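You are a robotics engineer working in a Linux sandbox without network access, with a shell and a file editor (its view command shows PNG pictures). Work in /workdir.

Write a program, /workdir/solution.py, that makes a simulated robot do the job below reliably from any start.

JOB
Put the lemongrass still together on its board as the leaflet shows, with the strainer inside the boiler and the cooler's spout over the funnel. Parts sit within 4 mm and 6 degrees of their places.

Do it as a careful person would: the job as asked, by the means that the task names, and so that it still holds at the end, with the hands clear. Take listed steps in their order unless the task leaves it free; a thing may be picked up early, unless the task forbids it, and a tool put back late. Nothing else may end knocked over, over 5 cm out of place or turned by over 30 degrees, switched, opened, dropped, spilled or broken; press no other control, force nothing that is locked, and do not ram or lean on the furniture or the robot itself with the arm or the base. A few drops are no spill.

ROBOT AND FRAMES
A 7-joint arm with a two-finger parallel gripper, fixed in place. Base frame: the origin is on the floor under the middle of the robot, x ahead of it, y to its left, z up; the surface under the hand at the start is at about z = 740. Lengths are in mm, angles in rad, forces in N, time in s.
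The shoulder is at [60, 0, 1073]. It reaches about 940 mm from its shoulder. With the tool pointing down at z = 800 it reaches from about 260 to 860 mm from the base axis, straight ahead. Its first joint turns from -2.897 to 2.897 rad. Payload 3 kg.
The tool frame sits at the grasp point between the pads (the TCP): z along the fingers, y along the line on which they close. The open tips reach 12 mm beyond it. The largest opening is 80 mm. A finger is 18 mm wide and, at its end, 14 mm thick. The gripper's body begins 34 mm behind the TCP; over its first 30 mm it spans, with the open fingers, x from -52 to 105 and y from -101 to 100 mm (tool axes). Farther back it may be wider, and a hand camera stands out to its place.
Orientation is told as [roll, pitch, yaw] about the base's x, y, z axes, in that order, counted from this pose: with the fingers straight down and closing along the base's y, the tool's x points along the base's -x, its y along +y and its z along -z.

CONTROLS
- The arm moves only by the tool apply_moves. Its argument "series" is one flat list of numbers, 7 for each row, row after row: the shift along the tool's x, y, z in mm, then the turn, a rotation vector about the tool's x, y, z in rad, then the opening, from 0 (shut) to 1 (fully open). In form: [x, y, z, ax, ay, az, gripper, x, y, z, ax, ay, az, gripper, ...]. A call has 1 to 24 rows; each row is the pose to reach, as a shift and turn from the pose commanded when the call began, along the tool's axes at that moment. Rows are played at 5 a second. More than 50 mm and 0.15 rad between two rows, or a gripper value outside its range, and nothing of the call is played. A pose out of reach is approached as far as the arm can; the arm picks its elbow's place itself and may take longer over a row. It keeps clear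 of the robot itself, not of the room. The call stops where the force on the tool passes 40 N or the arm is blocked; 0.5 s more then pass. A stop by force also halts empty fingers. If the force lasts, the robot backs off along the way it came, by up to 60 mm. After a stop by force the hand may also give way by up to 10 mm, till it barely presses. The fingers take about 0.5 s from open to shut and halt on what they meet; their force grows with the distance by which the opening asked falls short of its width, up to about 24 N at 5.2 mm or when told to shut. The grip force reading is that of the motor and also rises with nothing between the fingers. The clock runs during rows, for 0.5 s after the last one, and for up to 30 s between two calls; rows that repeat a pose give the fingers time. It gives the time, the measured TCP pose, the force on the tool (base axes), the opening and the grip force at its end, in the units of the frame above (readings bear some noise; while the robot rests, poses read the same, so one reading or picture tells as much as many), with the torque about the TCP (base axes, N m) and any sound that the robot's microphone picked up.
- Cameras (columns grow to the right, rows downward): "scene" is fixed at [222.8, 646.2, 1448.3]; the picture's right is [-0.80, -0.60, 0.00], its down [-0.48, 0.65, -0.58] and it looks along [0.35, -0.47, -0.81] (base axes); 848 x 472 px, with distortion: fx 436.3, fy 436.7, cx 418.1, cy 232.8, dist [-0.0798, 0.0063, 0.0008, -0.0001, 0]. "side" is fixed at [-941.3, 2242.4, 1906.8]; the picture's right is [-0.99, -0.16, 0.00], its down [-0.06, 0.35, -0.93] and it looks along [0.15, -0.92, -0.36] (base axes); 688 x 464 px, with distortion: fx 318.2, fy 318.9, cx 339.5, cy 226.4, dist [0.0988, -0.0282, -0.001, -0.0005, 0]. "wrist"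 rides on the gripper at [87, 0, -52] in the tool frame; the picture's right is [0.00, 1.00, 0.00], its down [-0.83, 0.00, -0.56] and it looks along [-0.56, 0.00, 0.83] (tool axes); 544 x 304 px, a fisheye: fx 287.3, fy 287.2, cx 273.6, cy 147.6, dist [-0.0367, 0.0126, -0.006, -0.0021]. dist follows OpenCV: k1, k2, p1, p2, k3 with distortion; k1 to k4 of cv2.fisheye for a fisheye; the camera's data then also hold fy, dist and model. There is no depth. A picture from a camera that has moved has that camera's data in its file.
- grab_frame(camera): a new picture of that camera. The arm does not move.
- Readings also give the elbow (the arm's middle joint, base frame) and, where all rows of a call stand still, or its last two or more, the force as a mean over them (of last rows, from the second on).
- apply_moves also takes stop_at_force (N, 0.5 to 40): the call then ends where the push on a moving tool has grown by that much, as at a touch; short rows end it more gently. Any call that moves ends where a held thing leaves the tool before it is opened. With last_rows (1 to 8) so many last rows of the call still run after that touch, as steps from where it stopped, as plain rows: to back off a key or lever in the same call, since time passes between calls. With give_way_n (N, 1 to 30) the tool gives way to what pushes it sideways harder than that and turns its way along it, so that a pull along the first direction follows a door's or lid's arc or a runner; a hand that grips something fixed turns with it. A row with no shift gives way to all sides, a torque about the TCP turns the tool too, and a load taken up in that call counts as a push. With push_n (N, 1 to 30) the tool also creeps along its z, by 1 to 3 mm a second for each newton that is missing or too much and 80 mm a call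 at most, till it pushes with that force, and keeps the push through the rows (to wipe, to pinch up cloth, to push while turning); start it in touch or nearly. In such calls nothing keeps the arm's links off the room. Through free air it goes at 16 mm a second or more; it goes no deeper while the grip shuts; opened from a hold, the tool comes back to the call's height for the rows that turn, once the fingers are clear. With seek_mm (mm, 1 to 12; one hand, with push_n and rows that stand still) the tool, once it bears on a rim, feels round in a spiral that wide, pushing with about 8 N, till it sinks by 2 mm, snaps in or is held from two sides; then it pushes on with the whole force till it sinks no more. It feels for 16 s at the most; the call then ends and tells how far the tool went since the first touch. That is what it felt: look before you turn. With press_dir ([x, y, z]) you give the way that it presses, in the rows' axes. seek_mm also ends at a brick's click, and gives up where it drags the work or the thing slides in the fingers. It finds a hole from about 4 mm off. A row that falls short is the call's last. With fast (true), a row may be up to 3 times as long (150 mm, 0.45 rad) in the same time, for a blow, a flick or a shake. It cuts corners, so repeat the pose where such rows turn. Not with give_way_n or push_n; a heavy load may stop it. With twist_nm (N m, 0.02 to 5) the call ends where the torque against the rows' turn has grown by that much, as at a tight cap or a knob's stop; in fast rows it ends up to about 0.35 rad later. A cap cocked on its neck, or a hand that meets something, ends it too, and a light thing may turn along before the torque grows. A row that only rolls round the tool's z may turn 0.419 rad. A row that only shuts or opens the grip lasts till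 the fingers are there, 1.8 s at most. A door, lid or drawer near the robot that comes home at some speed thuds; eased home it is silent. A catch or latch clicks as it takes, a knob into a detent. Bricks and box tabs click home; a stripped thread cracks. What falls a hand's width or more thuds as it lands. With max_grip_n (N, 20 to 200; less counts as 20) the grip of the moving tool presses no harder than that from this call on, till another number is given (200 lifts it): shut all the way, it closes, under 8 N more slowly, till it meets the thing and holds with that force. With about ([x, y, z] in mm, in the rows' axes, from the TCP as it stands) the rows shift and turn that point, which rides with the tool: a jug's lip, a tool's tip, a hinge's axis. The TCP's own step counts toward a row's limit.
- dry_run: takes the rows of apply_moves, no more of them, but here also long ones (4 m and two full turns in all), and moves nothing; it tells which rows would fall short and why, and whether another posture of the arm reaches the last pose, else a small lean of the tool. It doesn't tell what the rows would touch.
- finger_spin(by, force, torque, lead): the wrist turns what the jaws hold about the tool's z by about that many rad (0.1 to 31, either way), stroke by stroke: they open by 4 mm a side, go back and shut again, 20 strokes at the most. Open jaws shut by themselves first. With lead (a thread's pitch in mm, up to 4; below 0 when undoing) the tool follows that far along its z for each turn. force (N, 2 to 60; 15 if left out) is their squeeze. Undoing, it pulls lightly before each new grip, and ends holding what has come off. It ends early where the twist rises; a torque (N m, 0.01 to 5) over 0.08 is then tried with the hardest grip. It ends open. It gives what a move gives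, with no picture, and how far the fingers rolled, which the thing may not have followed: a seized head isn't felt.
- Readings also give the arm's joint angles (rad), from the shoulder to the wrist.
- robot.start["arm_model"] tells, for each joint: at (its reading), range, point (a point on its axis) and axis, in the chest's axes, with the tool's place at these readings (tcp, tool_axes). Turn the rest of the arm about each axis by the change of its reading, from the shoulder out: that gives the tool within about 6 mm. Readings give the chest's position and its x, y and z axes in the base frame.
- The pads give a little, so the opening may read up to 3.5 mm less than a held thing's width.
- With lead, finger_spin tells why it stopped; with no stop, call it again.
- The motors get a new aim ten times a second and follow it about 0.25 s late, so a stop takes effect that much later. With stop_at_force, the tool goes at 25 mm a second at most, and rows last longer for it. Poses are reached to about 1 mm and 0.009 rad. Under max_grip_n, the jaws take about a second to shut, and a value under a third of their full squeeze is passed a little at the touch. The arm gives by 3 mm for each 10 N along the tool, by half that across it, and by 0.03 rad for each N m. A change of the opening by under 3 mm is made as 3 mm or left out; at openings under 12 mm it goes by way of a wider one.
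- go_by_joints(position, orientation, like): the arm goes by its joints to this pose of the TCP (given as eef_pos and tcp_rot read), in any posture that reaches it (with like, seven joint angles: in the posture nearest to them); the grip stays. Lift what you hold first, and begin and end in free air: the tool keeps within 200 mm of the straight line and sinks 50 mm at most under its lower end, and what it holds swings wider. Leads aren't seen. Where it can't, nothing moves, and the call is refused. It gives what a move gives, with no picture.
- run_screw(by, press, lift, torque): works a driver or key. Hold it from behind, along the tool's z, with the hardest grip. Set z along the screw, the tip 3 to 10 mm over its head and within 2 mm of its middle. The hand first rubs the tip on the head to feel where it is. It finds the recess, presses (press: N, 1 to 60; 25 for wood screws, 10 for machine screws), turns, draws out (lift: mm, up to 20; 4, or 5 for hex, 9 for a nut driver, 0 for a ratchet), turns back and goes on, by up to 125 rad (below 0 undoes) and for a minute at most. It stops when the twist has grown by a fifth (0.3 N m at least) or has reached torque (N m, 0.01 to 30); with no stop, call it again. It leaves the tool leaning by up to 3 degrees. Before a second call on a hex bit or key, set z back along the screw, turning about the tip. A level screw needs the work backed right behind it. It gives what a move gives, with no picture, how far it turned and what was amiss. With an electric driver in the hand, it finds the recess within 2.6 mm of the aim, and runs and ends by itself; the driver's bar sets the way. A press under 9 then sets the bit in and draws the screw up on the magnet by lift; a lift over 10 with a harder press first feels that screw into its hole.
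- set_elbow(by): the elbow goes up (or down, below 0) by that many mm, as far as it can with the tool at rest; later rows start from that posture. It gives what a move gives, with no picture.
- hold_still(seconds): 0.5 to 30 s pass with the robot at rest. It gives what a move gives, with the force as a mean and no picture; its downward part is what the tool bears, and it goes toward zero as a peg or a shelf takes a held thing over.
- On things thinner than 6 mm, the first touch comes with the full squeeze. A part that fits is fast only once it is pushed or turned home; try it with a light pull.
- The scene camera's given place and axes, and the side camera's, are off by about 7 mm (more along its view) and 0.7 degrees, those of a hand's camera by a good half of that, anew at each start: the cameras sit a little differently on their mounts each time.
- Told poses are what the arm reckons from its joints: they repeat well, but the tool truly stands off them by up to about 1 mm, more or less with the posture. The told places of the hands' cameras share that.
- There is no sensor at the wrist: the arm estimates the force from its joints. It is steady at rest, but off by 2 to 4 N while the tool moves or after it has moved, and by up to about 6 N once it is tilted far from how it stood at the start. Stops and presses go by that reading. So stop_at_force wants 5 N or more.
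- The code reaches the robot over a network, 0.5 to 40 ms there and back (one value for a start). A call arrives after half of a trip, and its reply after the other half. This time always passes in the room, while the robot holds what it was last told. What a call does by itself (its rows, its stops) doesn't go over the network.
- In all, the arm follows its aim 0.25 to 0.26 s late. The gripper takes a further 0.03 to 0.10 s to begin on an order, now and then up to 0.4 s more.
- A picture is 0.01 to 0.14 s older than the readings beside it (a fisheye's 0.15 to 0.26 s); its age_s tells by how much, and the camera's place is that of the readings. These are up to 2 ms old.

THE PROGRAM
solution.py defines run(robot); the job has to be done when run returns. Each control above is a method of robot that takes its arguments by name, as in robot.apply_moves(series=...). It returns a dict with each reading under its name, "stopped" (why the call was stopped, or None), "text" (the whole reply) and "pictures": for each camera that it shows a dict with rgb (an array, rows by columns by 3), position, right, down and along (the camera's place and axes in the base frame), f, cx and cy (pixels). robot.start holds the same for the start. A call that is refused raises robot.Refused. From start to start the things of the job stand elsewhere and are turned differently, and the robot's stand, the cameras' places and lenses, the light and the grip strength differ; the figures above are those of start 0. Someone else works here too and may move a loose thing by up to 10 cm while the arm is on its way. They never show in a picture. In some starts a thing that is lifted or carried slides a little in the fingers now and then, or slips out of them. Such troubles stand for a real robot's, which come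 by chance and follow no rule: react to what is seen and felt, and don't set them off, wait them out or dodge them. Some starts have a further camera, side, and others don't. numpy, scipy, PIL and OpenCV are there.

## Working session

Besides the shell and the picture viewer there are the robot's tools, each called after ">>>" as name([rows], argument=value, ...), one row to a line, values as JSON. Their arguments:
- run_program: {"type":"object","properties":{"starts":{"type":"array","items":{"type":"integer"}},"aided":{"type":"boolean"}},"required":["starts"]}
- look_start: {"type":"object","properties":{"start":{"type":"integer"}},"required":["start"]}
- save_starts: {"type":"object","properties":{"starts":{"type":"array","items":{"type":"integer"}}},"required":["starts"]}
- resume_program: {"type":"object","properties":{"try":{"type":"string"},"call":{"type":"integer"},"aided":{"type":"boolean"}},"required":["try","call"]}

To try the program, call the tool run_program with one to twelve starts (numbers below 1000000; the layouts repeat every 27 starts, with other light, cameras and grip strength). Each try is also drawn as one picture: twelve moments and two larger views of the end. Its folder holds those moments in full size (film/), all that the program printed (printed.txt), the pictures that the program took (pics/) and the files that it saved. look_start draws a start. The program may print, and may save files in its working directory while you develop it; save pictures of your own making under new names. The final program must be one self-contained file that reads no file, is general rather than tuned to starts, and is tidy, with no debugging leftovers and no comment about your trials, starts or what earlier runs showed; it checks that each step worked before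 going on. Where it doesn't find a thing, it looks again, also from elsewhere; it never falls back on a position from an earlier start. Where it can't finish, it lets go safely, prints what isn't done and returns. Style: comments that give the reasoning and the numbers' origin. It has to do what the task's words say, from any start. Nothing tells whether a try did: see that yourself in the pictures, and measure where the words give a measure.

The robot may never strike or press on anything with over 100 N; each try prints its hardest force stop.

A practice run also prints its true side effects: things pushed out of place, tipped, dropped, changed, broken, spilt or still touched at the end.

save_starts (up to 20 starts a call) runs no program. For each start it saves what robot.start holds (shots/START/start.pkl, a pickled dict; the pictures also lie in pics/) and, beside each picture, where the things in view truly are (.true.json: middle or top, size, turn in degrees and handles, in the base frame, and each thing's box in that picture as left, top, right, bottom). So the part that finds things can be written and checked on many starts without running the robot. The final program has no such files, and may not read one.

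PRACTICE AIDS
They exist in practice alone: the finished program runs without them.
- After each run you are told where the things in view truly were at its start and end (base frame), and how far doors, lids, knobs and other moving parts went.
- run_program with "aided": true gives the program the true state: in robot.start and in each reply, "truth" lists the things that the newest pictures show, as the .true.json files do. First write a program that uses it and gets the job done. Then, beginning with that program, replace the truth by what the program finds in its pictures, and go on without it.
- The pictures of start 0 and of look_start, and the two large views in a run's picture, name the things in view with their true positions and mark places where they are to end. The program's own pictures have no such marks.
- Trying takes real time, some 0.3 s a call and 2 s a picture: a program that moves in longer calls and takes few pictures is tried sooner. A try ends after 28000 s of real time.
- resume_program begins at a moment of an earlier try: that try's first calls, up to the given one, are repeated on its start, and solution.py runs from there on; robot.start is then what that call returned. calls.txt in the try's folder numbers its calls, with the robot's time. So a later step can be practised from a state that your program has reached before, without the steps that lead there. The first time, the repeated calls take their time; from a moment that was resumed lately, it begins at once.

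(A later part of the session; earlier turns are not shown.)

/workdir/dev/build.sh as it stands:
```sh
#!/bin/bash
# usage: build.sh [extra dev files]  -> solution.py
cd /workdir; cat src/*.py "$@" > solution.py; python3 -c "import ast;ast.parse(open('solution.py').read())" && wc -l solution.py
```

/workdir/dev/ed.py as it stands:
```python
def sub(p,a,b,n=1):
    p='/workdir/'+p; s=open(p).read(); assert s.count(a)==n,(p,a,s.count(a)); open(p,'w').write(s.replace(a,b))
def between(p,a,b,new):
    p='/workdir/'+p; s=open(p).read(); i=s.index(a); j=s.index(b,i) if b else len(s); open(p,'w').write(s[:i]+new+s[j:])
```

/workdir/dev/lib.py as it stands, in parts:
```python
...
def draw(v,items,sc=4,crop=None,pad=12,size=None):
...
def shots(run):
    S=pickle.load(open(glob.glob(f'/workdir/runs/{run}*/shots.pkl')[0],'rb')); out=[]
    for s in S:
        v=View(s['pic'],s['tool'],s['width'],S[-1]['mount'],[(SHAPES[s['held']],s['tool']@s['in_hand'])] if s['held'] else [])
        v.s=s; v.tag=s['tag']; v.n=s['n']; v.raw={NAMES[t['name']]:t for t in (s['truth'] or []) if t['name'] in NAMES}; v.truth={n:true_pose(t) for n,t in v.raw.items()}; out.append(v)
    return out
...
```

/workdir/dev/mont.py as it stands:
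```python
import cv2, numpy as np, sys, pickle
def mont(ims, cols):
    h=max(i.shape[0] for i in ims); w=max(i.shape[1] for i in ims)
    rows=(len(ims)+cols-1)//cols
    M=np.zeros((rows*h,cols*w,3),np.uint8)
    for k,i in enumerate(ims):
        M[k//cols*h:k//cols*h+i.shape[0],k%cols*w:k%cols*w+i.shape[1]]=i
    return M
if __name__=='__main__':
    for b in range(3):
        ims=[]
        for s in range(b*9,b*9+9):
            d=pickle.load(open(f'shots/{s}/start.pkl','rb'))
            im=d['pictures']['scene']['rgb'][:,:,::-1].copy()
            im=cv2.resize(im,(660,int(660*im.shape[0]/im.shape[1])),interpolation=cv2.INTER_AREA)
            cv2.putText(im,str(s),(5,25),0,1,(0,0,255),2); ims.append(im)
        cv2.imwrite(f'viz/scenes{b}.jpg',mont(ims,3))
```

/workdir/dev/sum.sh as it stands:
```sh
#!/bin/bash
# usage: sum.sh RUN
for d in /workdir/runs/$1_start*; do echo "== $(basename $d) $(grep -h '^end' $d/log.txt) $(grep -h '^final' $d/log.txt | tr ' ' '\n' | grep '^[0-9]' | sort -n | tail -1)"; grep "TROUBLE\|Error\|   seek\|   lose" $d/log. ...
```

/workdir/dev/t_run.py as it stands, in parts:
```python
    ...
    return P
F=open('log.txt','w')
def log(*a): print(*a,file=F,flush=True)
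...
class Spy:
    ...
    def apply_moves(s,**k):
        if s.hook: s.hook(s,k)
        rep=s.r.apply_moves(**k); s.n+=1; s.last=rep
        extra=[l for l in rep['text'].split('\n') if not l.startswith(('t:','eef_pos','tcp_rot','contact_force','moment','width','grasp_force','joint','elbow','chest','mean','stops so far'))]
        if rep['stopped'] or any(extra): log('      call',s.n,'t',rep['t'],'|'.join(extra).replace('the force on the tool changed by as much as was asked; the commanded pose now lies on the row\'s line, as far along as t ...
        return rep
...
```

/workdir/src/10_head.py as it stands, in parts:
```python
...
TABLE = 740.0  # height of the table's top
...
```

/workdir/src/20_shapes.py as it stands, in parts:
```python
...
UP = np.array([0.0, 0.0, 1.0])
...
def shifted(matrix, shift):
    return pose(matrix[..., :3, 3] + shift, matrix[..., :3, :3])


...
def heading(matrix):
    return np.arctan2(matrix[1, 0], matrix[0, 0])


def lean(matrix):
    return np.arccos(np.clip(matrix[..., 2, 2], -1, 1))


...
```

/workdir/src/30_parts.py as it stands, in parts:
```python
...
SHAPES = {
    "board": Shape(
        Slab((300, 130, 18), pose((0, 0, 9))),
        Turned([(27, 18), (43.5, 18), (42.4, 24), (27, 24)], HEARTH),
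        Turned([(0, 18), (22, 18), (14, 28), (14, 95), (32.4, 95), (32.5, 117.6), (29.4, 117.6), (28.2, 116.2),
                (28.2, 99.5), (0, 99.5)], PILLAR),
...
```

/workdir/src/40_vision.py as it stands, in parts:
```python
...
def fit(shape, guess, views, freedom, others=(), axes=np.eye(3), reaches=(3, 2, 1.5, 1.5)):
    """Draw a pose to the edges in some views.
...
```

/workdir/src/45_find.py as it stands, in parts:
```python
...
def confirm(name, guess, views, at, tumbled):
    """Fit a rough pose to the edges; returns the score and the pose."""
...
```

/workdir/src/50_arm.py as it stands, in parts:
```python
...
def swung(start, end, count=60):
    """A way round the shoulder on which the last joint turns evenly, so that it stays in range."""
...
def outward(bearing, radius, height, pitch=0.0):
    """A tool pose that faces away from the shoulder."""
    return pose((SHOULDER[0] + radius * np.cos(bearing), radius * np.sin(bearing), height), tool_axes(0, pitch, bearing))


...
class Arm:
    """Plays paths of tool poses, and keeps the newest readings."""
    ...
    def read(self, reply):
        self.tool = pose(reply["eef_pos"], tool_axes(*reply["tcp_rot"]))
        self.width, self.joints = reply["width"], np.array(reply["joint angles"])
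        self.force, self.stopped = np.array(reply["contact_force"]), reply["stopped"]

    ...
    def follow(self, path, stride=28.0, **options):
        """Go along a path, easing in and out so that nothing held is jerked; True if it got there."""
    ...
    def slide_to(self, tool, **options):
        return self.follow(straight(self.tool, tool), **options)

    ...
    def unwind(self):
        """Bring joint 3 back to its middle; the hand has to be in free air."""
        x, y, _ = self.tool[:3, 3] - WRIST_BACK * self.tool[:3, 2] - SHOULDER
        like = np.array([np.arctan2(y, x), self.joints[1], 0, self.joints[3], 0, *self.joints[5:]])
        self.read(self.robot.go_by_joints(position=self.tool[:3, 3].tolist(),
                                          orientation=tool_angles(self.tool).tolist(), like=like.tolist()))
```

```bash
cd /workdir; dev/sum.sh 022 150 10
```

```text
== 022_start0 end 10 t 607.1 cpu 73 2.2
== 022_start11 end 10 t 680.6 cpu 88 1.4
   lose 83 boiler err (36.6 -93.1 -0.1) tilt 0/0
TROUBLE 85 the boiler could not be taken: things are not where they were (367.8 437.7 896.6)
   seek 123 boiler 0.80 err (-1.2 -0.4 0.0) tilt 0/0
== 022_start12 end 10 t 882.3 cpu 104 1.6
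TROUBLE 91  4: the held thing left the tool; the  (243.2 494.5 800.2)
   seek 132 stand 0.49 err (1.1 -0.1 0.0) tilt 0/0
TROUBLE 231  6: the held thing left the tool; the  (527.9 133.9 817.4)
   seek 267 bottle 0.58 err (1.2 0.1 0.0) tilt 0/0
== 022_start13 end 10 t 726.2 cpu 88 2.0
TROUBLE 114  4: the held thing left the tool; the  (227.0 458.7 822.5)
   seek 157 strainer 0.74 err (0.6 0.7 0.0) tilt 0/0
== 022_start14 end 10 t 592.0 cpu 67 1.4
== 022_start3 end 10 t 581.1 cpu 65 1.5
== 022_start7 end 10 t 817.7 cpu 105 1.4
   lose 109 strainer err (43.8 33.5 0.4) tilt 0/0
TROUBLE 111 the strainer could not be taken: things are not where they were (309.8 600.2 877.6)
   seek 157 strainer 0.73 err (-0.1 -0.5 0.0) tilt 0/0
   lose 223 thermometer err (-58.7 -50.7 0.3) tilt 0/0
TROUBLE 225 the funnel could not be taken: things are not where they were (582.5 227.6 850.8)
   seek 263 thermometer 0.59 err (-1.3 -0.3 0.0) tilt 0/0
== 022_start9 end 6 t 362.6 cpu 54 
TROUBLE 173 the arm stopped short (out of reach) (387.5 288.8 998.9)
TROUBLE 175 the arm stopped short (out of reach) (387.5 288.7 1000.0)
TROUBLE 177 the arm stopped short (out of reach) (387.5 288.7 1000.0)
TROUBLE 179 the arm stopped short (out of reach) (387.5 288.7 1000.0)
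TROUBLE 181 the arm stopped short (out of reach) (387.5 288.7 1000.0)
TROUBLE 183 the arm stopped short (out of reach) (387.5 288.7 1000.0)
TROUBLE 185 the arm stopped short (out of reach) (387.5 288.7 1000.0)
TROUBLE 187 the arm stopped short (out of reach) (387.5 288.7 1000.0)
    if s.troubles>7: raise RuntimeError('too many')
RuntimeError: too many
```

```bash
cd /workdir; grep -n "" runs/022_start9/log.txt | sed -n '/^[0-9]*:bottle call/,$p' | head -24 | cut -c1-230; sed -n 168,176p runs/022_start9/calls.txt; sed -n '/^[0-9]*:funnel call/,$p' <(grep -n "" runs/022_start7/log.txt) | head -8 | cut -c1-200
```

```text
56:bottle call 148 t 306.5 cost 4.9 lean 20 pitch 20 width 19
57:   locate 151 bottle True 0.70 moved (-0.2 1.1 -0.0) err (-0.2 0.2 0.1) tilt 0/0
58:   locate 153 bottle True 0.81 moved (-0.0 0.4 -0.0) err (-0.2 0.6 0.1) tilt 0/0
59:   hand 159  0.79 slid (-0.0 -0.1 -0.1) (-0.0 0.0 -0.1) err (-0.4 1.2 0.3) tilt 0/0 w 18.2
60:   hand 164  0.46 slid (-0.1 0.3 0.0) (-0.1 -0.1 0.0) err (1.7 -0.4 0.8) tilt 0/0 w 17.9
61:   locate 164 board False 0.26 moved (0.0 0.0 0.0) err (-1.4 0.1 0.2) yaw -0.0 tilt 0/0
62:      call 167 t 344.2 stopped in row 9: force F [-1.5, 2.2, 0.4] w 17.9
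63:   lower 0.1
64:   locate 171 bottle True 0.62 moved (0.6 -0.2 0.0) err (1.1 -0.4 0.2) tilt 0/0
65:   rel (113.9 0.8 18.0) yaw 67
66:funnel call 171 t 348.1 cost 1.5 lean 0 pitch 0 width 40
67:      call 173 t 352.4 out of reach, approached as far as the arm can: row 9 (row 9: the arm would meet the robot's body; short by 7.0 mm and 0.087 rad) F [-1.8, 1.7, -0.7] w 36.9
68:      catch up 126.7 1.019 (2.9 0.6 -2.1 2.6 0.4 0.8 0.7)
69:TROUBLE 173 the arm stopped short (out of reach) (387.5 288.8 998.9)
70:      call 174 t 353.1 out of reach, approached as far as the arm can: row 1 (row 1: the arm would meet the robot's body; short by 4.0 mm and 0.0 rad) F [-1.2, 2.4, -1.5] w 36.9
71:      catch up 9.4 0.002 (2.9 0.6 -2.1 2.6 0.4 0.8 0.7)
72:      call 175 t 353.8 out of reach, approached as far as the arm can: row 1 (row 1: the arm would meet the robot's body; short by 3.0 mm and 0.0 rad) F [-1.3, 2.4, -1.5] w 36.9
73:TROUBLE 175 the arm stopped short (out of reach) (387.5 288.7 1000.0)
74:      call 176 t 354.6 out of reach, approached as far as the arm can: row 1 (row 1: the arm would meet the robot's body; short by 5.0 mm and 0.0 rad) F [-1.3, 2.3, -1.6] w 36.9
75:      catch up 11.0 0.000 (2.9 0.6 -2.1 2.6 0.4 0.8 0.7)
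76:      call 177 t 355.3 out of reach, approached as far as the arm can: row 1 (row 1: the arm would meet the robot's body; short by 4.0 mm and 0.0 rad) F [-1.3, 2.5, -1.5] w 36.9
77:TROUBLE 177 the arm stopped short (out of reach) (387.5 288.7 1000.0)
78:      call 178 t 356.0 out of reach, approached as far as the arm can: row 1 (row 1: the arm would meet the robot's body; short by 5.0 mm and 0.0 rad) F [-1.3, 2.4, -1.6] w 36.9
79:      catch up 11.0 0.000 (2.9 0.6 -2.1 2.6 0.4 0.8 0.7)
168 345.5 s apply_moves
169 346.6 s apply_moves
170 348.1 s apply_moves
171 348.1 s grab_frame
172 350.1 s apply_moves
173 352.4 s apply_moves
174 353.1 s apply_moves
175 353.8 s apply_moves
176 354.6 s apply_moves
76:funnel call 220 t 477.9 cost 5.1 lean 0 pitch 0 width 40
77:   locate 223 funnel True 0.69 moved (-0.1 -0.2 0.0) err (-0.7 -0.5 -0.0) tilt 0/0
78:   lose 223 thermometer err (-58.7 -50.7 0.3) tilt 0/0
79:TROUBLE 225 the funnel could not be taken: things are not where they were (582.5 227.6 850.8)
80:      unwind 241 (0.8 -0.6 0.6 2.4 0.3 1.3 -0.3) (1.4 -0.5 0.1 2.4 0.1 1.2 -0.1) None
81:   locate 252 board True 0.62 moved (0.4 -0.7 -0.0) err (-1.0 -0.9 0.2) yaw -0.3 tilt 0/0
82:   examine 252 bottle True 0.66 misfit 1.0 0.0 err (-0.4 -0.7 0.2) tilt 0/0
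83:   examine 252 dome False 0.45 misfit 1.2 0.4 err (0.1 -0.6 -0.8) tilt 0/0
```

```bash
cd /workdir/dev; cat > e1.py <<'E'
from ed import *
sub('dev/t_run.py',"""        rep=s.r.apply_moves(**k); s.n+=1; s.last=rep
""","""        rep=s.r.apply_moves(**k); s.n+=1; s.last=rep
        print(s.n,s.tag.replace(' ','_'),int(bool(s.job.held)),*rep['eef_pos'],*rep['tcp_rot'],*rep['joint angles'],*rep['elbow'],file=J,flush=True)
""")
sub('dev/t_run.py',"F=open('log.txt','w')","F=open('log.txt','w'); J=open('joints.txt','w')")
E
python3 e1.py; cd ..; dev/build.sh dev/t_run.py
```

```text
1736 solution.py
```

>>> run_program(starts=[9,15,16,17], aided=true)

```text
start 9: the program ran to its end; ended at 360 s after 186 calls; force stops 0; side effects: none; picture: runs/023_start9/film.png
truly, at the start (base frame, mm): still board middle [496.0, 194.0, 799.0], turned 149.0 degrees; spirit lamp middle [301.0, 302.0, 758.0], turned -83.0 degrees; black pot stand middle [136.0, 532.0, 764.0], turned -9.0 degrees; copper boiler middle [353.0, 473.0, 780.0], turned -47.0 degrees; lemongrass strainer middle [204.0, 337.0, 771.0], turned -30.0 degrees; copper dome middle [565.0, 360.0, 781.0], turned -40.0 degrees; amber bottle middle [610.0, 5.0, 769.0], turned -14.0 degrees; small funnel middle [558.0, -56.0, 758.0], turned 170.0 degrees; copper cooler middle [659.0, -98.0, 791.0], turned -121.0 degrees; copper pipe middle [673.0, 255.0, 769.0], turned -18.0 degrees; thermometer middle [820.0, 22.0, 760.0], turned -49.0 degrees
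truly, at the end (base frame, mm): still board middle [496.0, 194.0, 799.0], turned 149.0 degrees; black pot stand middle [568.0, 151.0, 782.0], turned -9.0 degrees; copper boiler middle [568.0, 150.0, 839.0], turned -48.0 degrees; copper dome middle [568.0, 151.0, 902.0], turned -41.0 degrees; amber bottle middle [399.0, 252.0, 787.0], turned -149.0 degrees; small funnel middle [558.0, -56.0, 758.0], turned 170.0 degrees; copper cooler middle [659.0, -98.0, 791.0], turned -121.0 degrees; copper pipe middle [673.0, 255.0, 769.0], turned -18.0 degrees; thermometer middle [820.0, 22.0, 760.0], turned -49.0 degrees
crash
6 8

start 15: the program ran to its end; ended at 690 s after 357 calls; force stops 0; side effects: none; picture: runs/023_start15/film.png
truly, at the start (base frame, mm): still board middle [518.0, 469.0, 799.0], turned -42.0 degrees; spirit lamp middle [352.0, 442.0, 758.0], turned -49.0 degrees; black pot stand middle [224.0, 485.0, 764.0], turned 52.0 degrees; copper boiler middle [305.0, 609.0, 780.0], turned 37.0 degrees; lemongrass strainer middle [381.0, 353.0, 771.0], turned -6.0 degrees; copper dome middle [396.0, 734.0, 781.0], turned 122.0 degrees; amber bottle middle [700.0, 310.0, 769.0], turned 38.0 degrees; small funnel middle [770.0, 282.0, 758.0], turned 120.0 degrees; copper cooler middle [628.0, 161.0, 791.0], turned 163.0 degrees; copper pipe middle [892.0, 177.0, 773.0], turned -28.0 degrees; thermometer middle [712.0, 109.0, 756.0], turned 126.0 degrees
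truly, at the end (base frame, mm): still board middle [518.0, 469.0, 799.0], turned -42.0 degrees; spirit lamp middle [455.0, 525.0, 776.0], turned -16.0 degrees; black pot stand middle [455.0, 526.0, 782.0], turned 55.0 degrees; copper boiler middle [456.0, 525.0, 839.0], turned 37.0 degrees; lemongrass strainer middle [456.0, 525.0, 870.0], turned -3.0 degrees; copper dome middle [456.0, 524.0, 902.0], turned 125.0 degrees; amber bottle middle [603.0, 395.0, 787.0], turned 41.0 degrees; small funnel middle [603.0, 394.0, 819.0], turned -110.0 degrees; copper cooler middle [566.0, 427.0, 891.0], turned -43.0 degrees; copper pipe middle [512.0, 495.0, 958.0], turned -31.0 degrees; thermometer middle [44.0, 167.0, 62.0], turned -111.0 degrees
10 1

start 16: the program ran to its end; ended at 717 s after 353 calls; force stops 0; side effects: none; picture: runs/023_start16/film.png
truly, at the start (base frame, mm): still board middle [557.0, 339.0, 799.0], turned -47.0 degrees; spirit lamp middle [201.0, 550.0, 758.0], turned -19.0 degrees; black pot stand middle [251.0, 439.0, 764.0], turned 129.0 degrees; copper boiler middle [391.0, 500.0, 780.0], turned 124.0 degrees; lemongrass strainer middle [191.0, 651.0, 771.0], turned -41.0 degrees; copper dome middle [409.0, 675.0, 781.0], turned 61.0 degrees; amber bottle middle [755.0, -18.0, 769.0], turned -12.0 degrees; small funnel middle [453.0, 254.0, 758.0], turned -11.0 degrees; copper cooler middle [653.0, 66.0, 791.0], turned -75.0 degrees; copper pipe middle [673.0, 432.0, 769.0], turned -25.0 degrees; thermometer middle [503.0, 172.0, 756.0], turned -128.0 degrees; drilled block middle [803.0, 166.0, 748.0], turned -45.0 degrees
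truly, at the end (base frame, mm): still board middle [557.0, 339.0, 799.0], turned -47.0 degrees; black pot stand middle [498.0, 401.0, 782.0], turned 141.0 degrees; copper boiler middle [498.0, 402.0, 839.0], turned 122.0 degrees; copper dome middle [499.0, 402.0, 902.0], turned 60.0 degrees; amber bottle middle [635.0, 257.0, 787.0], turned -8.0 degrees; small funnel middle [635.0, 256.0, 819.0], turned 48.0 degrees; copper cooler middle [601.0, 292.0, 891.0], turned -47.0 degrees; copper pipe middle [542.0, 355.0, 958.0], turned -47.0 degrees; thermometer middle [514.0, 386.0, 991.0], turned -131.0 degrees
10 1

start 17: the program ran to its end; ended at 844 s after 398 calls; force stops 0; side effects: none; picture: runs/023_start17/film.png
truly, at the start (base frame, mm): still board middle [351.0, 362.0, 799.0], turned 39.0 degrees; spirit lamp middle [150.0, 367.0, 758.0], turned 160.0 degrees; black pot stand middle [22.0, 528.0, 764.0], turned -79.0 degrees; copper boiler middle [249.0, 506.0, 780.0], turned 137.0 degrees; lemongrass strainer middle [158.0, 653.0, 771.0], turned -20.0 degrees; copper dome middle [322.0, 619.0, 781.0], turned 97.0 degrees; amber bottle middle [576.0, 59.0, 769.0], turned -25.0 degrees; small funnel middle [593.0, 300.0, 758.0], turned 56.0 degrees; copper cooler middle [403.0, 137.0, 791.0], turned -44.0 degrees; copper pipe middle [504.0, 285.0, 769.0], turned -131.0 degrees; thermometer middle [789.0, 306.0, 756.0], turned 43.0 degrees; drilled block middle [697.0, 131.0, 748.0], turned -45.0 degrees
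truly, at the end (base frame, mm): still board middle [351.0, 362.0, 799.0], turned 39.0 degrees; spirit lamp middle [285.0, 309.0, 776.0], turned 139.0 degrees; black pot stand middle [285.0, 309.0, 782.0], turned -25.0 degrees; copper boiler middle [287.0, 309.0, 839.0], turned 132.0 degrees; lemongrass strainer middle [286.0, 309.0, 870.0], turned -26.0 degrees; copper dome middle [286.0, 310.0, 902.0], turned 94.0 degrees; amber bottle middle [438.0, 434.0, 787.0], turned 11.0 degrees; small funnel middle [438.0, 435.0, 819.0], turned 79.0 degrees; copper cooler middle [400.0, 403.0, 891.0], turned 39.0 degrees; copper pipe middle [334.0, 349.0, 958.0], turned 39.0 degrees; thermometer middle [303.0, 323.0, 991.0], turned 37.0 degrees
10 2
```

```bash
cd /workdir; dev/sum.sh 023 150 6; sed -n '/^cooler call/,$p' runs/023_start15/log.txt | cut -c1-200 | head -60
```

```text
== 023_start15 end 10 t 689.7 cpu 87 1081.9
   lose 81 boiler err (-2.6 -66.6 0.1) tilt 0/0
TROUBLE 83 the boiler could not be taken: things are not where they were (305.6 608.5 896.9)
   seek 117 boiler 0.70 err (-0.3 0.4 0.0) tilt 0/0
== 023_start16 end 10 t 716.8 cpu 82 1.6
   lose 166 bottle err (-1.1 1.6 -0.0) tilt 0/0
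TROUBLE 168 the bottle could not be taken: things are not where they were (762.1 -45.3 870.8)
   seek 208 bottle 0.64 err (-0.7 0.5 0.0) tilt 0/0
== 023_start17 end 10 t 844.4 cpu 106 2.0
TROUBLE 93  4: the held thing left the tool; the  (248.7 506.5 842.2)
   seek 134 boiler 0.66 err (-0.5 0.5 0.0) tilt 0/0
TROUBLE 187  8: the held thing left the tool; the  (272.8 517.6 836.6)
   seek 228 dome 0.65 err (-0.1 0.2 0.0) tilt 0/0
== 023_start9 end 6 t 359.9 cpu 55 
TROUBLE 172 the arm stopped short (out of reach) (386.9 291.1 999.3)
TROUBLE 174 the arm stopped short (out of reach) (386.8 291.1 1000.3)
TROUBLE 176 the arm stopped short (out of reach) (386.8 291.1 1000.4)
TROUBLE 178 the arm stopped short (out of reach) (386.8 291.1 1000.3)
TROUBLE 180 the arm stopped short (out of reach) (386.8 291.1 1000.3)
TROUBLE 182 the arm stopped short (out of reach) (386.8 291.1 1000.4)
cooler call 246 t 492.9 cost 0.3 lean 0 pitch 0 width 54
   locate 250 cooler True 0.77 moved (0.5 0.5 0.0) err (-0.2 0.9 0.0) yaw 0.7 tilt 0/0
   locate 252 cooler True 0.78 moved (-0.1 -0.1 0.0) err (-0.3 0.8 0.0) yaw 0.7 tilt 0/0
   hand 258  0.74 slid (-0.1 0.3 0.0) (-0.0 -0.0 -0.0) err (-0.3 0.4 -0.1) yaw 0.7 tilt 0/0 w 53.4
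   hand 262  0.32 slid (0.0 0.0 0.0) (0.0 0.0 0.0) err (-0.3 -0.9 0.3) yaw 1.2 tilt 0/0 w 53.4
   locate 262 board True 0.67 moved (-0.8 -0.5 -0.0) err (-0.1 0.0 0.0) yaw 0.2 tilt 0/0
      call 265 t 537.0 stopped in row 9: force F [0.1, 0.0, -1.9] w 53.4
   lower -0.0
   locate 269 cooler True 0.77 moved (0.2 0.6 0.0) err (-0.6 -0.4 0.0) yaw 0.2 tilt 0/0
   rel (39.8 1.3 100.0) yaw -1
   study 279 pipe 0.44 err (-4.7 -0.6 -2.7) yaw -4.6 tilt 0/0
pipe call 279 t 565.3 cost 3.8 lean 20 pitch 20 width 16
   locate 281 pipe True 0.36 moved (2.3 -1.2 0.0) err (-2.3 -1.8 -2.7) yaw -4.1 tilt 0/0
   locate 283 pipe True 0.42 moved (0.1 0.2 0.0) err (-2.3 -1.6 -2.7) yaw -3.6 tilt 0/0
   hand 289  0.48 slid (0.0 -0.1 0.1) (0.1 0.1 0.1) err (-2.5 -2.1 -3.0) yaw -4.6 tilt 0/0 w 15.6
   hand 294  0.46 slid (0.0 -0.1 0.1) (0.0 -0.0 -0.1) err (-2.6 -2.4 -2.7) yaw -4.3 tilt 0/0 w 15.6
   locate 294 dome True 0.62 moved (1.2 -0.7 -0.0) err (0.0 -0.0 0.0) tilt 0/0
   locate 294 cooler True 0.42 moved (0.4 -0.1 -0.0) err (-0.2 -0.5 0.0) yaw 0.1 tilt 0/0
      call 297 t 594.6 stopped in row 11: force F [0.0, 0.7, 0.7] w 15.6
   lower -0.1
   locate 301 pipe True 0.17 moved (0.0 0.0 0.0) mid (501.7 483.9 958.0) true (505.0 490.0 965.0) tilt 0/7
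   rel (-23.7 6.9 188.0) yaw 7
thermometer call 301 t 598.3 cost 0.4 lean 0 pitch 0 width 36
   locate 304 thermometer True 0.56 moved (0.1 0.3 0.0) err (0.7 0.9 0.2) tilt 0/0
   locate 306 thermometer True 0.54 moved (0.4 -0.3 0.0) err (1.2 0.6 0.2) tilt 0/0
   hand 312  1.00 slid (-0.0 0.0 -0.3) (0.0 0.0 -0.0) err (1.1 -0.8 0.4) tilt 0/1 w 36.0
   hand 316  0.91 slid (0.0 -0.1 0.1) (-0.1 0.2 -0.0) err (0.9 -0.6 0.9) tilt 0/1 w 36.0
   locate 316 pipe False 0.19 moved (0.0 0.0 0.0) mid (501.7 483.9 958.0) true (505.0 490.0 965.0) tilt 0/7
      call 318 t 629.8 stopped in row 7: force F [1.1, -0.9, -0.6] w 36.0
   hand 319  0.94 slid (-0.1 0.0 0.1) (-0.0 -0.0 0.1) err (1.4 -0.4 1.2) tilt 0/1 w 36.0
   lower 15.2
   locate 321 pipe False 0.13 moved (0.0 0.0 0.0) mid (501.7 483.9 958.0) true (506.0 490.0 965.0) tilt 0/7
      call 323 t 633.8 stopped in row 6: force F [1.6, -2.0, 1.4] w 36.0
   hand 324  0.93 slid (-0.0 0.1 -0.2) (-0.0 -0.2 0.1) err (1.5 -0.3 1.2) tilt 0/1 w 36.0
   lower 15.2
      call 327 t 638.0 stopped in row 7: force F [0.7, -1.2, 0.5] w 36.0
   hand 328  0.94 slid (0.0 0.0 0.2) (0.1 0.2 -0.1) err (1.4 -0.7 0.2) tilt 0/1 w 36.0
   lower 15.2
      call 331 t 641.9 stopped in row 6: force F [1.1, -1.3, 1.5] w 36.0
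   hand 332  0.93 slid (-0.0 -0.1 -0.0) (-0.1 -0.1 -0.0) err (1.4 -0.9 0.4) tilt 0/1 w 36.0
   lower 15.3
      call 335 t 645.8 stopped in row 6: force F [2.1, -0.8, 1.8] w 36.0
   hand 336  0.93 slid (0.1 0.0 0.1) (0.1 -0.0 0.0) err (1.3 -1.1 0.4) tilt 0/2 w 36.0
   lower 15.4
      call 340 t 653.1 stopped in row 12: force F [0.8, -1.3, -0.5] w 36.0
   lower -1.4
      call 341 t 654.5 heard: thud F [1.4, -1.0, -0.5] w 54.0
   locate 344 thermometer True 0.16 moved (0.0 0.0 0.0) mid (470.2 509.2 991.0) true (44.0 167.0 62.0) tilt 0/180
   rel (-150.2 -541.6 -694.0) yaw -69
   locate 355 board True 0.75 moved (0.1 0.2 -0.0) err (-0.1 0.3 0.0) yaw 0.3 tilt 0/0
   examine 355 thermometer False 0.17 misfit 1.8 0.0 mid (470.2 509.4 991.0) true (44.0 167.0 62.0) tilt 0/180
   examine 355 pipe False 0.17 misfit 0.0 0.0 mid (501.7 484.1 958.0) true (512.0 495.0 958.0) tilt 0/10
   examine 355 cooler True 0.70 misfit 0.8 1.1 err (-0.0 -0.2 0.0) yaw 0.2 tilt 0/0
   examine 355 funnel True 0.74 misfit 0.5 0.0 err (-0.2 0.4 0.0) tilt 0/0
   examine 355 dome True 0.48 misfit 1.0 0.0 err (-1.0 1.0 0.0) tilt 0/0
   examine 355 strainer False nan misfit 0.7 0.0 err (-0.6 0.6 0.0) tilt 0/0
   examine 355 lamp False nan misfit 0.6 0.0 err (-1.2 0.8 0.0) tilt 0/0
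final lamp 0.9 stan 0.2 boil 1.4 stra 0.0 dome 1.0 bott 2.0 funn 1.0 cool 1.3 pipe 15.0 ther 1081.9
end 10 t 689.7 cpu 87
```

```bash
cd /workdir; awk '$1>=135 && $1<=174 {printf "%s %s %s | %.0f %.0f %.0f | %.2f %.2f %.2f | %.2f %.2f %.2f %.2f %.2f %.2f %.2f | %.0f %.0f %.0f\n",$1,$2,$3,$4,$5,$6,$7,$8,$9,$10,$11,$12,$13,$14,$15,$16,$17,$18,$19}' runs/023_start9/joints.txt
```

```text
135 dome 0 | 566 360 815 | 0.00 -0.00 -0.53 | 0.27 0.63 0.36 1.93 -0.36 0.64 1.38 | 292 93 1283
137 dome 1 | 566 361 840 | 0.00 -0.00 -0.53 | 0.25 0.58 0.38 1.94 -0.33 0.68 1.37 | 282 89 1295
139 dome 1 | 570 149 990 | -0.00 0.00 -0.54 | -0.09 0.06 0.37 2.23 -0.03 0.86 0.85 | 156 22 1384
141 dome 1 | 569 149 990 | -0.00 0.00 -0.54 | -0.09 0.05 0.38 2.23 -0.03 0.87 0.85 | 155 22 1385
142 dome 1 | 570 150 942 | 0.00 -0.00 -0.54 | -0.08 0.14 0.36 2.27 -0.07 0.74 0.88 | 182 20 1375
143 dome 1 | 569 150 936 | 0.00 -0.01 -0.54 | -0.07 0.14 0.36 2.28 -0.08 0.72 0.89 | 184 20 1374
144 dome 0 | 569 150 936 | 0.00 -0.01 -0.54 | -0.07 0.14 0.36 2.28 -0.08 0.72 0.89 | 184 20 1374
145 dome 0 | 569 150 956 | 0.00 -0.01 -0.54 | -0.07 0.11 0.36 2.27 -0.06 0.77 0.87 | 172 21 1379
146 dome 0 | 568 150 1016 | 0.00 -0.01 -0.54 | -0.08 0.01 0.36 2.21 -0.01 0.92 0.83 | 141 23 1388
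148 bottle 0 | 634 50 941 | 0.00 -0.18 0.51 | -0.26 0.20 0.34 2.23 0.02 0.55 -0.47 | 203 -10 1367
149 bottle 0 | 610 -25 871 | 0.00 -0.35 1.56 | -0.68 0.40 0.57 2.19 0.21 0.67 -1.88 | 233 -83 1337
151 bottle 0 | 610 -17 853 | 0.00 -0.35 1.57 | -0.68 0.45 0.58 2.19 0.17 0.62 -1.85 | 243 -91 1328
153 bottle 0 | 609 -4 815 | 0.00 -0.35 1.56 | -0.63 0.54 0.55 2.19 0.14 0.53 -1.83 | 265 -97 1309
154 bottle 0 | 610 2 797 | 0.00 -0.36 1.56 | -0.62 0.59 0.54 2.18 0.13 0.50 -1.83 | 275 -100 1297
155 bottle 0 | 611 2 797 | -0.00 -0.36 1.56 | -0.62 0.59 0.54 2.18 0.13 0.50 -1.83 | 275 -100 1297
157 bottle 1 | 610 3 821 | 0.00 -0.36 1.56 | -0.64 0.53 0.57 2.20 0.15 0.54 -1.82 | 262 -95 1312
159 bottle 1 | 729 210 856 | -0.01 -0.36 0.99 | -0.04 0.68 0.35 1.82 0.06 0.41 -0.83 | 319 18 1271
160 bottle 1 | 622 330 817 | 0.00 -0.36 -0.21 | 1.03 0.68 -0.47 2.00 0.06 0.29 0.85 | 224 201 1271
161 bottle 1 | 397 254 886 | -0.01 -0.35 -0.80 | 2.34 0.30 -1.55 2.66 -0.12 0.49 1.70 | 54 125 1375
162 bottle 1 | 397 254 834 | 0.00 -0.35 -0.81 | 1.94 0.38 -1.12 2.66 -0.03 0.34 1.68 | 75 168 1352
164 bottle 1 | 397 253 834 | 0.00 -0.35 -0.81 | 1.94 0.38 -1.12 2.66 -0.03 0.34 1.67 | 75 168 1352
165 bottle 1 | 397 254 819 | -0.01 -0.36 -0.81 | 1.85 0.42 -1.02 2.65 0.01 0.31 1.67 | 81 182 1343
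166 bottle 1 | 397 254 815 | -0.01 -0.36 -0.81 | 1.83 0.43 -0.99 2.64 0.02 0.30 1.66 | 83 185 1341
167 bottle 0 | 397 254 815 | -0.01 -0.36 -0.81 | 1.83 0.43 -0.99 2.64 0.02 0.30 1.66 | 83 186 1341
168 bottle 0 | 392 259 833 | -0.01 -0.36 -0.81 | 1.95 0.39 -1.11 2.65 -0.02 0.35 1.69 | 72 170 1352
169 bottle 0 | 378 274 889 | -0.01 -0.36 -0.81 | 2.44 0.33 -1.57 2.65 -0.05 0.53 1.72 | 36 128 1372
171 funnel 0 | 378 274 936 | -0.01 -0.36 -0.81 | 2.71 0.45 -1.83 2.63 0.13 0.67 1.54 | -14 123 1366
172 funnel 0 | 387 291 999 | -0.00 -0.23 -0.26 | 2.86 0.57 -2.05 2.60 0.44 0.75 0.71 | -52 109 1360
173 funnel 0 | 387 291 1000 | -0.00 -0.23 -0.26 | 2.86 0.57 -2.05 2.60 0.44 0.75 0.71 | -53 109 1360
174 funnel 0 | 387 291 1000 | -0.00 -0.23 -0.26 | 2.86 0.57 -2.05 2.60 0.44 0.75 0.71 | -53 109 1360
```

```bash
cd /workdir; cat > dev/t_e.py <<'E'
def run(robot):
    arm=Arm(robot); arm.opening=40
    def show(t): print(t,arm.tool[:3,3].round(0),arm.joints.round(2),arm.stopped)
    show('start')
    r=robot.set_elbow(by=150); arm.read(r); print(r['text'][-200:]); show('elbow')
    print(arm.slide_to(shifted(arm.tool,UP*110))); show('up')
    r=robot.set_elbow(by=150); arm.read(r); print(r['text'][-200:]); show('elbow')
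    print(robot.dry_run(series=[0,0,-50,0,0,0,0.5,0,0,-100,0,0,0,0.5,0,0,-200,0,0,0,0.5]))
    print(arm.follow(swung(arm.tool,outward(0.7,620,TABLE+380)))); show('out')
    arm.unwind(); show('unwound')
E
dev/build.sh dev/t_e.py
grep -h -B1 "^   rel" runs/02[23]*/log.txt runs/018*/log.txt | grep locate | awk '{print $3,$5}' | sort | awk '{a[$1]=a[$1]" "$2} END{for(k in a) print k":"a[k]}' | cut -c1-200; grep -h examine runs/02[23]*/log.txt runs/018_start{1,10,19,23}/log.txt | awk '{print $3,$5}' | sort | awk '{a[$1]=a[$1]" "$2} END{for(k in a) print k":"a[k]}' | cut -c1-220;  grep -h "study" runs/02[23]*/log.txt runs/018_start{1,10,19,23}/log.txt | grep "pipe\|cooler" | cut -c1-90 | sort -k3,3
```

```text
1663 solution.py
cooler: 0.68 0.69 0.69 0.70 0.71 0.71 0.71 0.72 0.72 0.75 0.76 0.77 0.79 0.80
stand: 0.42 0.49 0.49 0.51 0.53 0.55 0.57 0.57 0.57 0.58 0.58 0.61 0.61 0.61 0.63 0.65
funnel: 0.75 0.76 0.76 0.77 0.79 0.80 0.80 0.80 0.81 0.82 0.83 0.84 0.84 0.84 0.84
pipe: 0.17 0.52 0.54 0.61 0.62 0.62 0.65 0.66 0.66 0.67 0.67 0.69 0.72 0.73
strainer: 0.48 0.51 0.53 0.55 0.55 0.55 0.56 0.56 0.57 0.57 0.58 0.58 0.58 0.58 0.58 0.58 0.58 0.59 0.59 0.59 0.59 0.59 0.59 0.59 0.59 0.59 0.59 0.60 0.60 0.60 0.60 0.60 0.60 0.61 0.61 0.61 0.61 0.62 
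thermometer: 0.16 0.50 0.58 0.60 0.61 0.67 0.71 0.71 0.74 0.76 0.76 0.77 0.77 0.80 0.83 0.85 0.89
lamp: 0.76 0.78 0.79 0.81 0.81 0.82 0.83 0.84 0.85 0.86 0.87 0.87 0.88 0.88 0.88 0.91 0.91
dome: 0.50 0.58 0.59 0.61 0.64 0.65 0.65 0.65 0.65 0.66 0.66 0.67 0.68 0.69 0.71 0.75
bottle: 0.32 0.49 0.52 0.53 0.57 0.57 0.58 0.62 0.62 0.64 0.65 0.65 0.66 0.66 0.71 0.77
boiler: 0.57 0.64 0.68 0.69 0.70 0.70 0.71 0.71 0.72 0.73 0.73 0.76 0.76 0.76 0.82 0.83
cooler: 0.63 0.64 0.70 0.73 0.81
stand: 0.52 0.55 0.57 0.65 0.66 0.71
funnel: 0.67 0.68 0.70 0.73 0.74 0.74 0.75 0.76 0.77 0.77 0.78 0.80 0.81 0.81
pipe: 0.17 0.45 0.45 0.45 0.49 0.52 0.55 0.56 0.56 0.57 0.58 0.63 0.69
strainer: 0.71 nan nan nan nan nan nan nan nan nan nan nan nan nan nan nan nan nan nan
thermometer: 0.17 0.32 0.32 0.34 0.35 0.36 0.37 0.38 0.46 0.49 0.51 0.52 0.54 0.71
lamp: 0.59 0.68 0.68 0.74 0.77 nan nan nan nan nan nan nan nan nan nan nan nan nan nan nan nan nan nan nan nan nan
dome: 0.16 0.26 0.45 0.48 0.52 0.57 0.59 0.68 0.73
bottle: 0.66
boiler: 0.20 0.41 0.47 0.53 0.72
   study 200 cooler 0.62 err (-1.1 1.0 0.0) yaw 0.2 tilt 0/0
   study 209 cooler 0.75 err (0.1 0.5 0.0) yaw 0.0 tilt 0/0
   study 214 cooler 0.72 err (-1.1 0.7 0.0) yaw 1.0 tilt 0/0
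   study 218 cooler 0.85 err (-1.0 0.8 0.0) yaw 0.4 tilt 0/0
   study 219 cooler 0.65 err (-1.2 1.5 0.0) yaw 0.2 tilt 0/0
   study 220 cooler 0.77 err (-0.2 -0.9 0.0) yaw -1.6 tilt 0/0
   study 242 cooler 0.79 err (-0.3 0.2 0.0) yaw 0.5 tilt 0/0
   study 246 cooler 0.65 err (-0.8 0.4 0.0) yaw 0.1 tilt 0/0
   study 254 cooler 0.71 err (0.4 0.4 0.0) yaw 0.5 tilt 0/0
   study 261 cooler 0.76 err (-0.5 -0.5 0.0) yaw 0.5 tilt 0/0
   study 299 cooler 0.73 err (-0.3 0.1 0.0) yaw -0.3 tilt 0/0
   study 308 cooler 0.80 err (-0.7 0.7 0.0) yaw 0.2 tilt 0/0
   study 319 cooler 0.74 err (0.2 0.5 0.0) yaw -0.1 tilt 0/0
   study 334 cooler 0.62 err (0.4 0.9 0.0) yaw 0.0 tilt 0/0
   study 232 pipe 0.68 err (-1.1 1.4 0.0) yaw -0.5 tilt 0/0
   study 243 pipe 0.74 err (1.1 0.3 0.0) yaw 0.1 tilt 0/0
   study 246 pipe 0.81 err (-0.8 0.9 0.0) yaw 0.3 tilt 0/0
   study 248 pipe 0.84 err (-1.0 0.2 0.0) yaw -0.3 tilt 0/0
   study 252 pipe 0.53 err (-0.4 2.5 -0.3) yaw -0.1 tilt 0/0
   study 252 pipe 0.81 err (0.6 -1.2 0.0) yaw 0.4 tilt 0/0
   study 277 pipe 0.70 err (-0.9 -0.1 0.0) yaw -0.5 tilt 0/0
   study 279 pipe 0.44 err (-4.7 -0.6 -2.7) yaw -4.6 tilt 0/0
   study 289 pipe 0.74 err (1.2 0.0 0.0) yaw 0.3 tilt 0/0
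   study 292 pipe 0.80 err (-0.5 1.2 0.0) yaw 0.3 tilt 0/0
   study 332 pipe 0.81 err (0.3 -0.4 0.0) yaw -0.1 tilt 0/0
   study 340 pipe 0.70 err (-0.4 0.8 0.0) yaw 0.3 tilt 0/0
   study 349 pipe 0.44 err (0.3 2.3 0.4) yaw 0.4 tilt 0/0
   study 367 pipe 0.65 err (0.6 0.3 0.0) yaw -0.3 tilt 0/0
```

>>> resume_program(try="023_start9", call=170)

```text
start 9: the program ran to its end; ended at 357 s after 7 calls; force stops 0; side effects: none; picture: runs/024_start9/film.png
truly, at the start (base frame, mm): still board middle [496.0, 194.0, 799.0], turned 149.0 degrees; spirit lamp middle [301.0, 302.0, 758.0], turned -83.0 degrees; black pot stand middle [136.0, 532.0, 764.0], turned -9.0 degrees; copper boiler middle [353.0, 473.0, 780.0], turned -47.0 degrees; lemongrass strainer middle [204.0, 337.0, 771.0], turned -30.0 degrees; copper dome middle [565.0, 360.0, 781.0], turned -40.0 degrees; amber bottle middle [610.0, 5.0, 769.0], turned -14.0 degrees; small funnel middle [558.0, -56.0, 758.0], turned 170.0 degrees; copper cooler middle [659.0, -98.0, 791.0], turned -121.0 degrees; copper pipe middle [673.0, 255.0, 769.0], turned -18.0 degrees; thermometer middle [820.0, 22.0, 760.0], turned -49.0 degrees
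truly, at the end (base frame, mm): still board middle [496.0, 194.0, 799.0], turned 149.0 degrees; black pot stand middle [568.0, 151.0, 782.0], turned -9.0 degrees; copper boiler middle [568.0, 150.0, 839.0], turned -48.0 degrees; copper dome middle [568.0, 151.0, 902.0], turned -41.0 degrees; amber bottle middle [399.0, 252.0, 787.0], turned -149.0 degrees; small funnel middle [558.0, -56.0, 758.0], turned 170.0 degrees; copper cooler middle [659.0, -98.0, 791.0], turned -121.0 degrees; copper pipe middle [673.0, 255.0, 769.0], turned -18.0 degrees; thermometer middle [820.0, 22.0, 760.0], turned -49.0 degrees; leaflet middle [832.0, 403.0, 873.0], turned -51.0 degrees
start [378. 274. 889.] [ 2.44  0.33 -1.57  2.65 -0.05  0.53  1.72] None
42, 0.583, 1.993]
elbow: [87.9, 83.0, 1387.9]
out of reach, approached as far as the arm can: row 1
chest position: [-0.1, -0.1, 1072.9]
chest axes: [[1.0, 0.0, 0.0], [0.0, 1.0, 0.0], [0.0, 0.0, 1.0]]
elbow [378. 274. 889.] [ 2.46  0.12 -1.65  2.64 -0.44  0.58  1.99] None
False
up [378. 275. 990.] [ 2.86  0.55 -2.02  2.59  0.18  0.83  1.46] None
, 0.829, 1.456]
elbow: [-49.2, 110.1, 1360.9]
out of reach, approached as far as the arm can: row 1
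chest position: [-0.1, -0.1, 1072.9]
chest axes: [[1.0, 0.0, 0.0], [0.0, 1.0, 0.0], [0.0, 0.0, 1.0]]
elbow [378. 275. 990.] [ 2.86  0.55 -2.02  2.59  0.18  0.83  1.46] None
{'stopped': None, 'text': "would fall short: row 1, 2, 3 (row 1: the arm would meet the robot's body; short by 50.0 mm and 0.0 rad; another posture of the arm reaches the last pose)", 'would fall short': "row 1, 2, 3 (row 1: the arm would meet the robot's body; short by 50.0 mm and 0.0 rad; another posture of the arm reaches the last pose)", 'pictures': {}}
True
out [ 533.  400. 1121.] [ 1.64  0.35 -1.07  1.69  0.31  1.29 -0.2 ] None
unwound [ 533.  400. 1121.] [ 0.72  0.19 -0.02  1.7   0.    1.25 -0.  ] None
```

```bash
cd /workdir/dev; cat > t_x.py <<'E'
from lib import *
V=shots('023_start15')
W=[v for v in V if v.tag=='study pipe']+[v for v in V if v.n in(281,283)]
at=W[0].s['at']; T=W[0].truth['pipe']; est=W[4].s['at']['pipe']
print('survey est err',(at['pipe']-T)[:3,3].round(1),np.degrees(heading(at['pipe'])-heading(T)).round(1), 'block',at['block'][:3,3], T[:3,3])
others=[(SHAPES[n],p) for n,p in at.items() if n!='pipe']
ims=[draw(v,[(SHAPES['pipe'],est,others)],size=400,pad=20) for v in W]
cv2.imwrite('/workdir/viz/a.jpg',mont(ims,3))
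oth={n:p for n,p in at.items() if n!='pipe'}
for g,nm in (at['pipe'],'survey'),(T,'truth'),(est,'est'):
    s,p=confirm('pipe',g,W[:4],oth,True); print(nm,round(s,2),(p-T)[:3,3].round(1),np.degrees(heading(p)-heading(T)).round(1),np.degrees(lean(p)).round(1))
    p,s=fit(SHAPES['pipe'],g,W[:4],[4,4,1,0,0,0.1],others); print('  upright',round(s,2),(p-T)[:3,3].round(1),np.degrees(heading(p)-heading(T)).round(1))
E
python3 t_x.py
```

```text
survey est err [-2.2 -3.1 -2.9] -5.3 block [872.19415965 142.33159963 739.84750972] [892. 177. 744.]
survey 0.44 [-4.7 -0.6 -2.7] -4.6 2.7
  upright 0.38 [-2.6 -2.8 -2.4] -5.6
truth 0.46 [-0.5  2.6 -1.2] -0.0 1.2
  upright 0.4 [-0.6  0.3  0. ] -0.6
est 0.42 [-4.5 -0.8 -3. ] -4.3 2.5
  upright 0.37 [-3.5 -1.4 -3.6] -4.9
```

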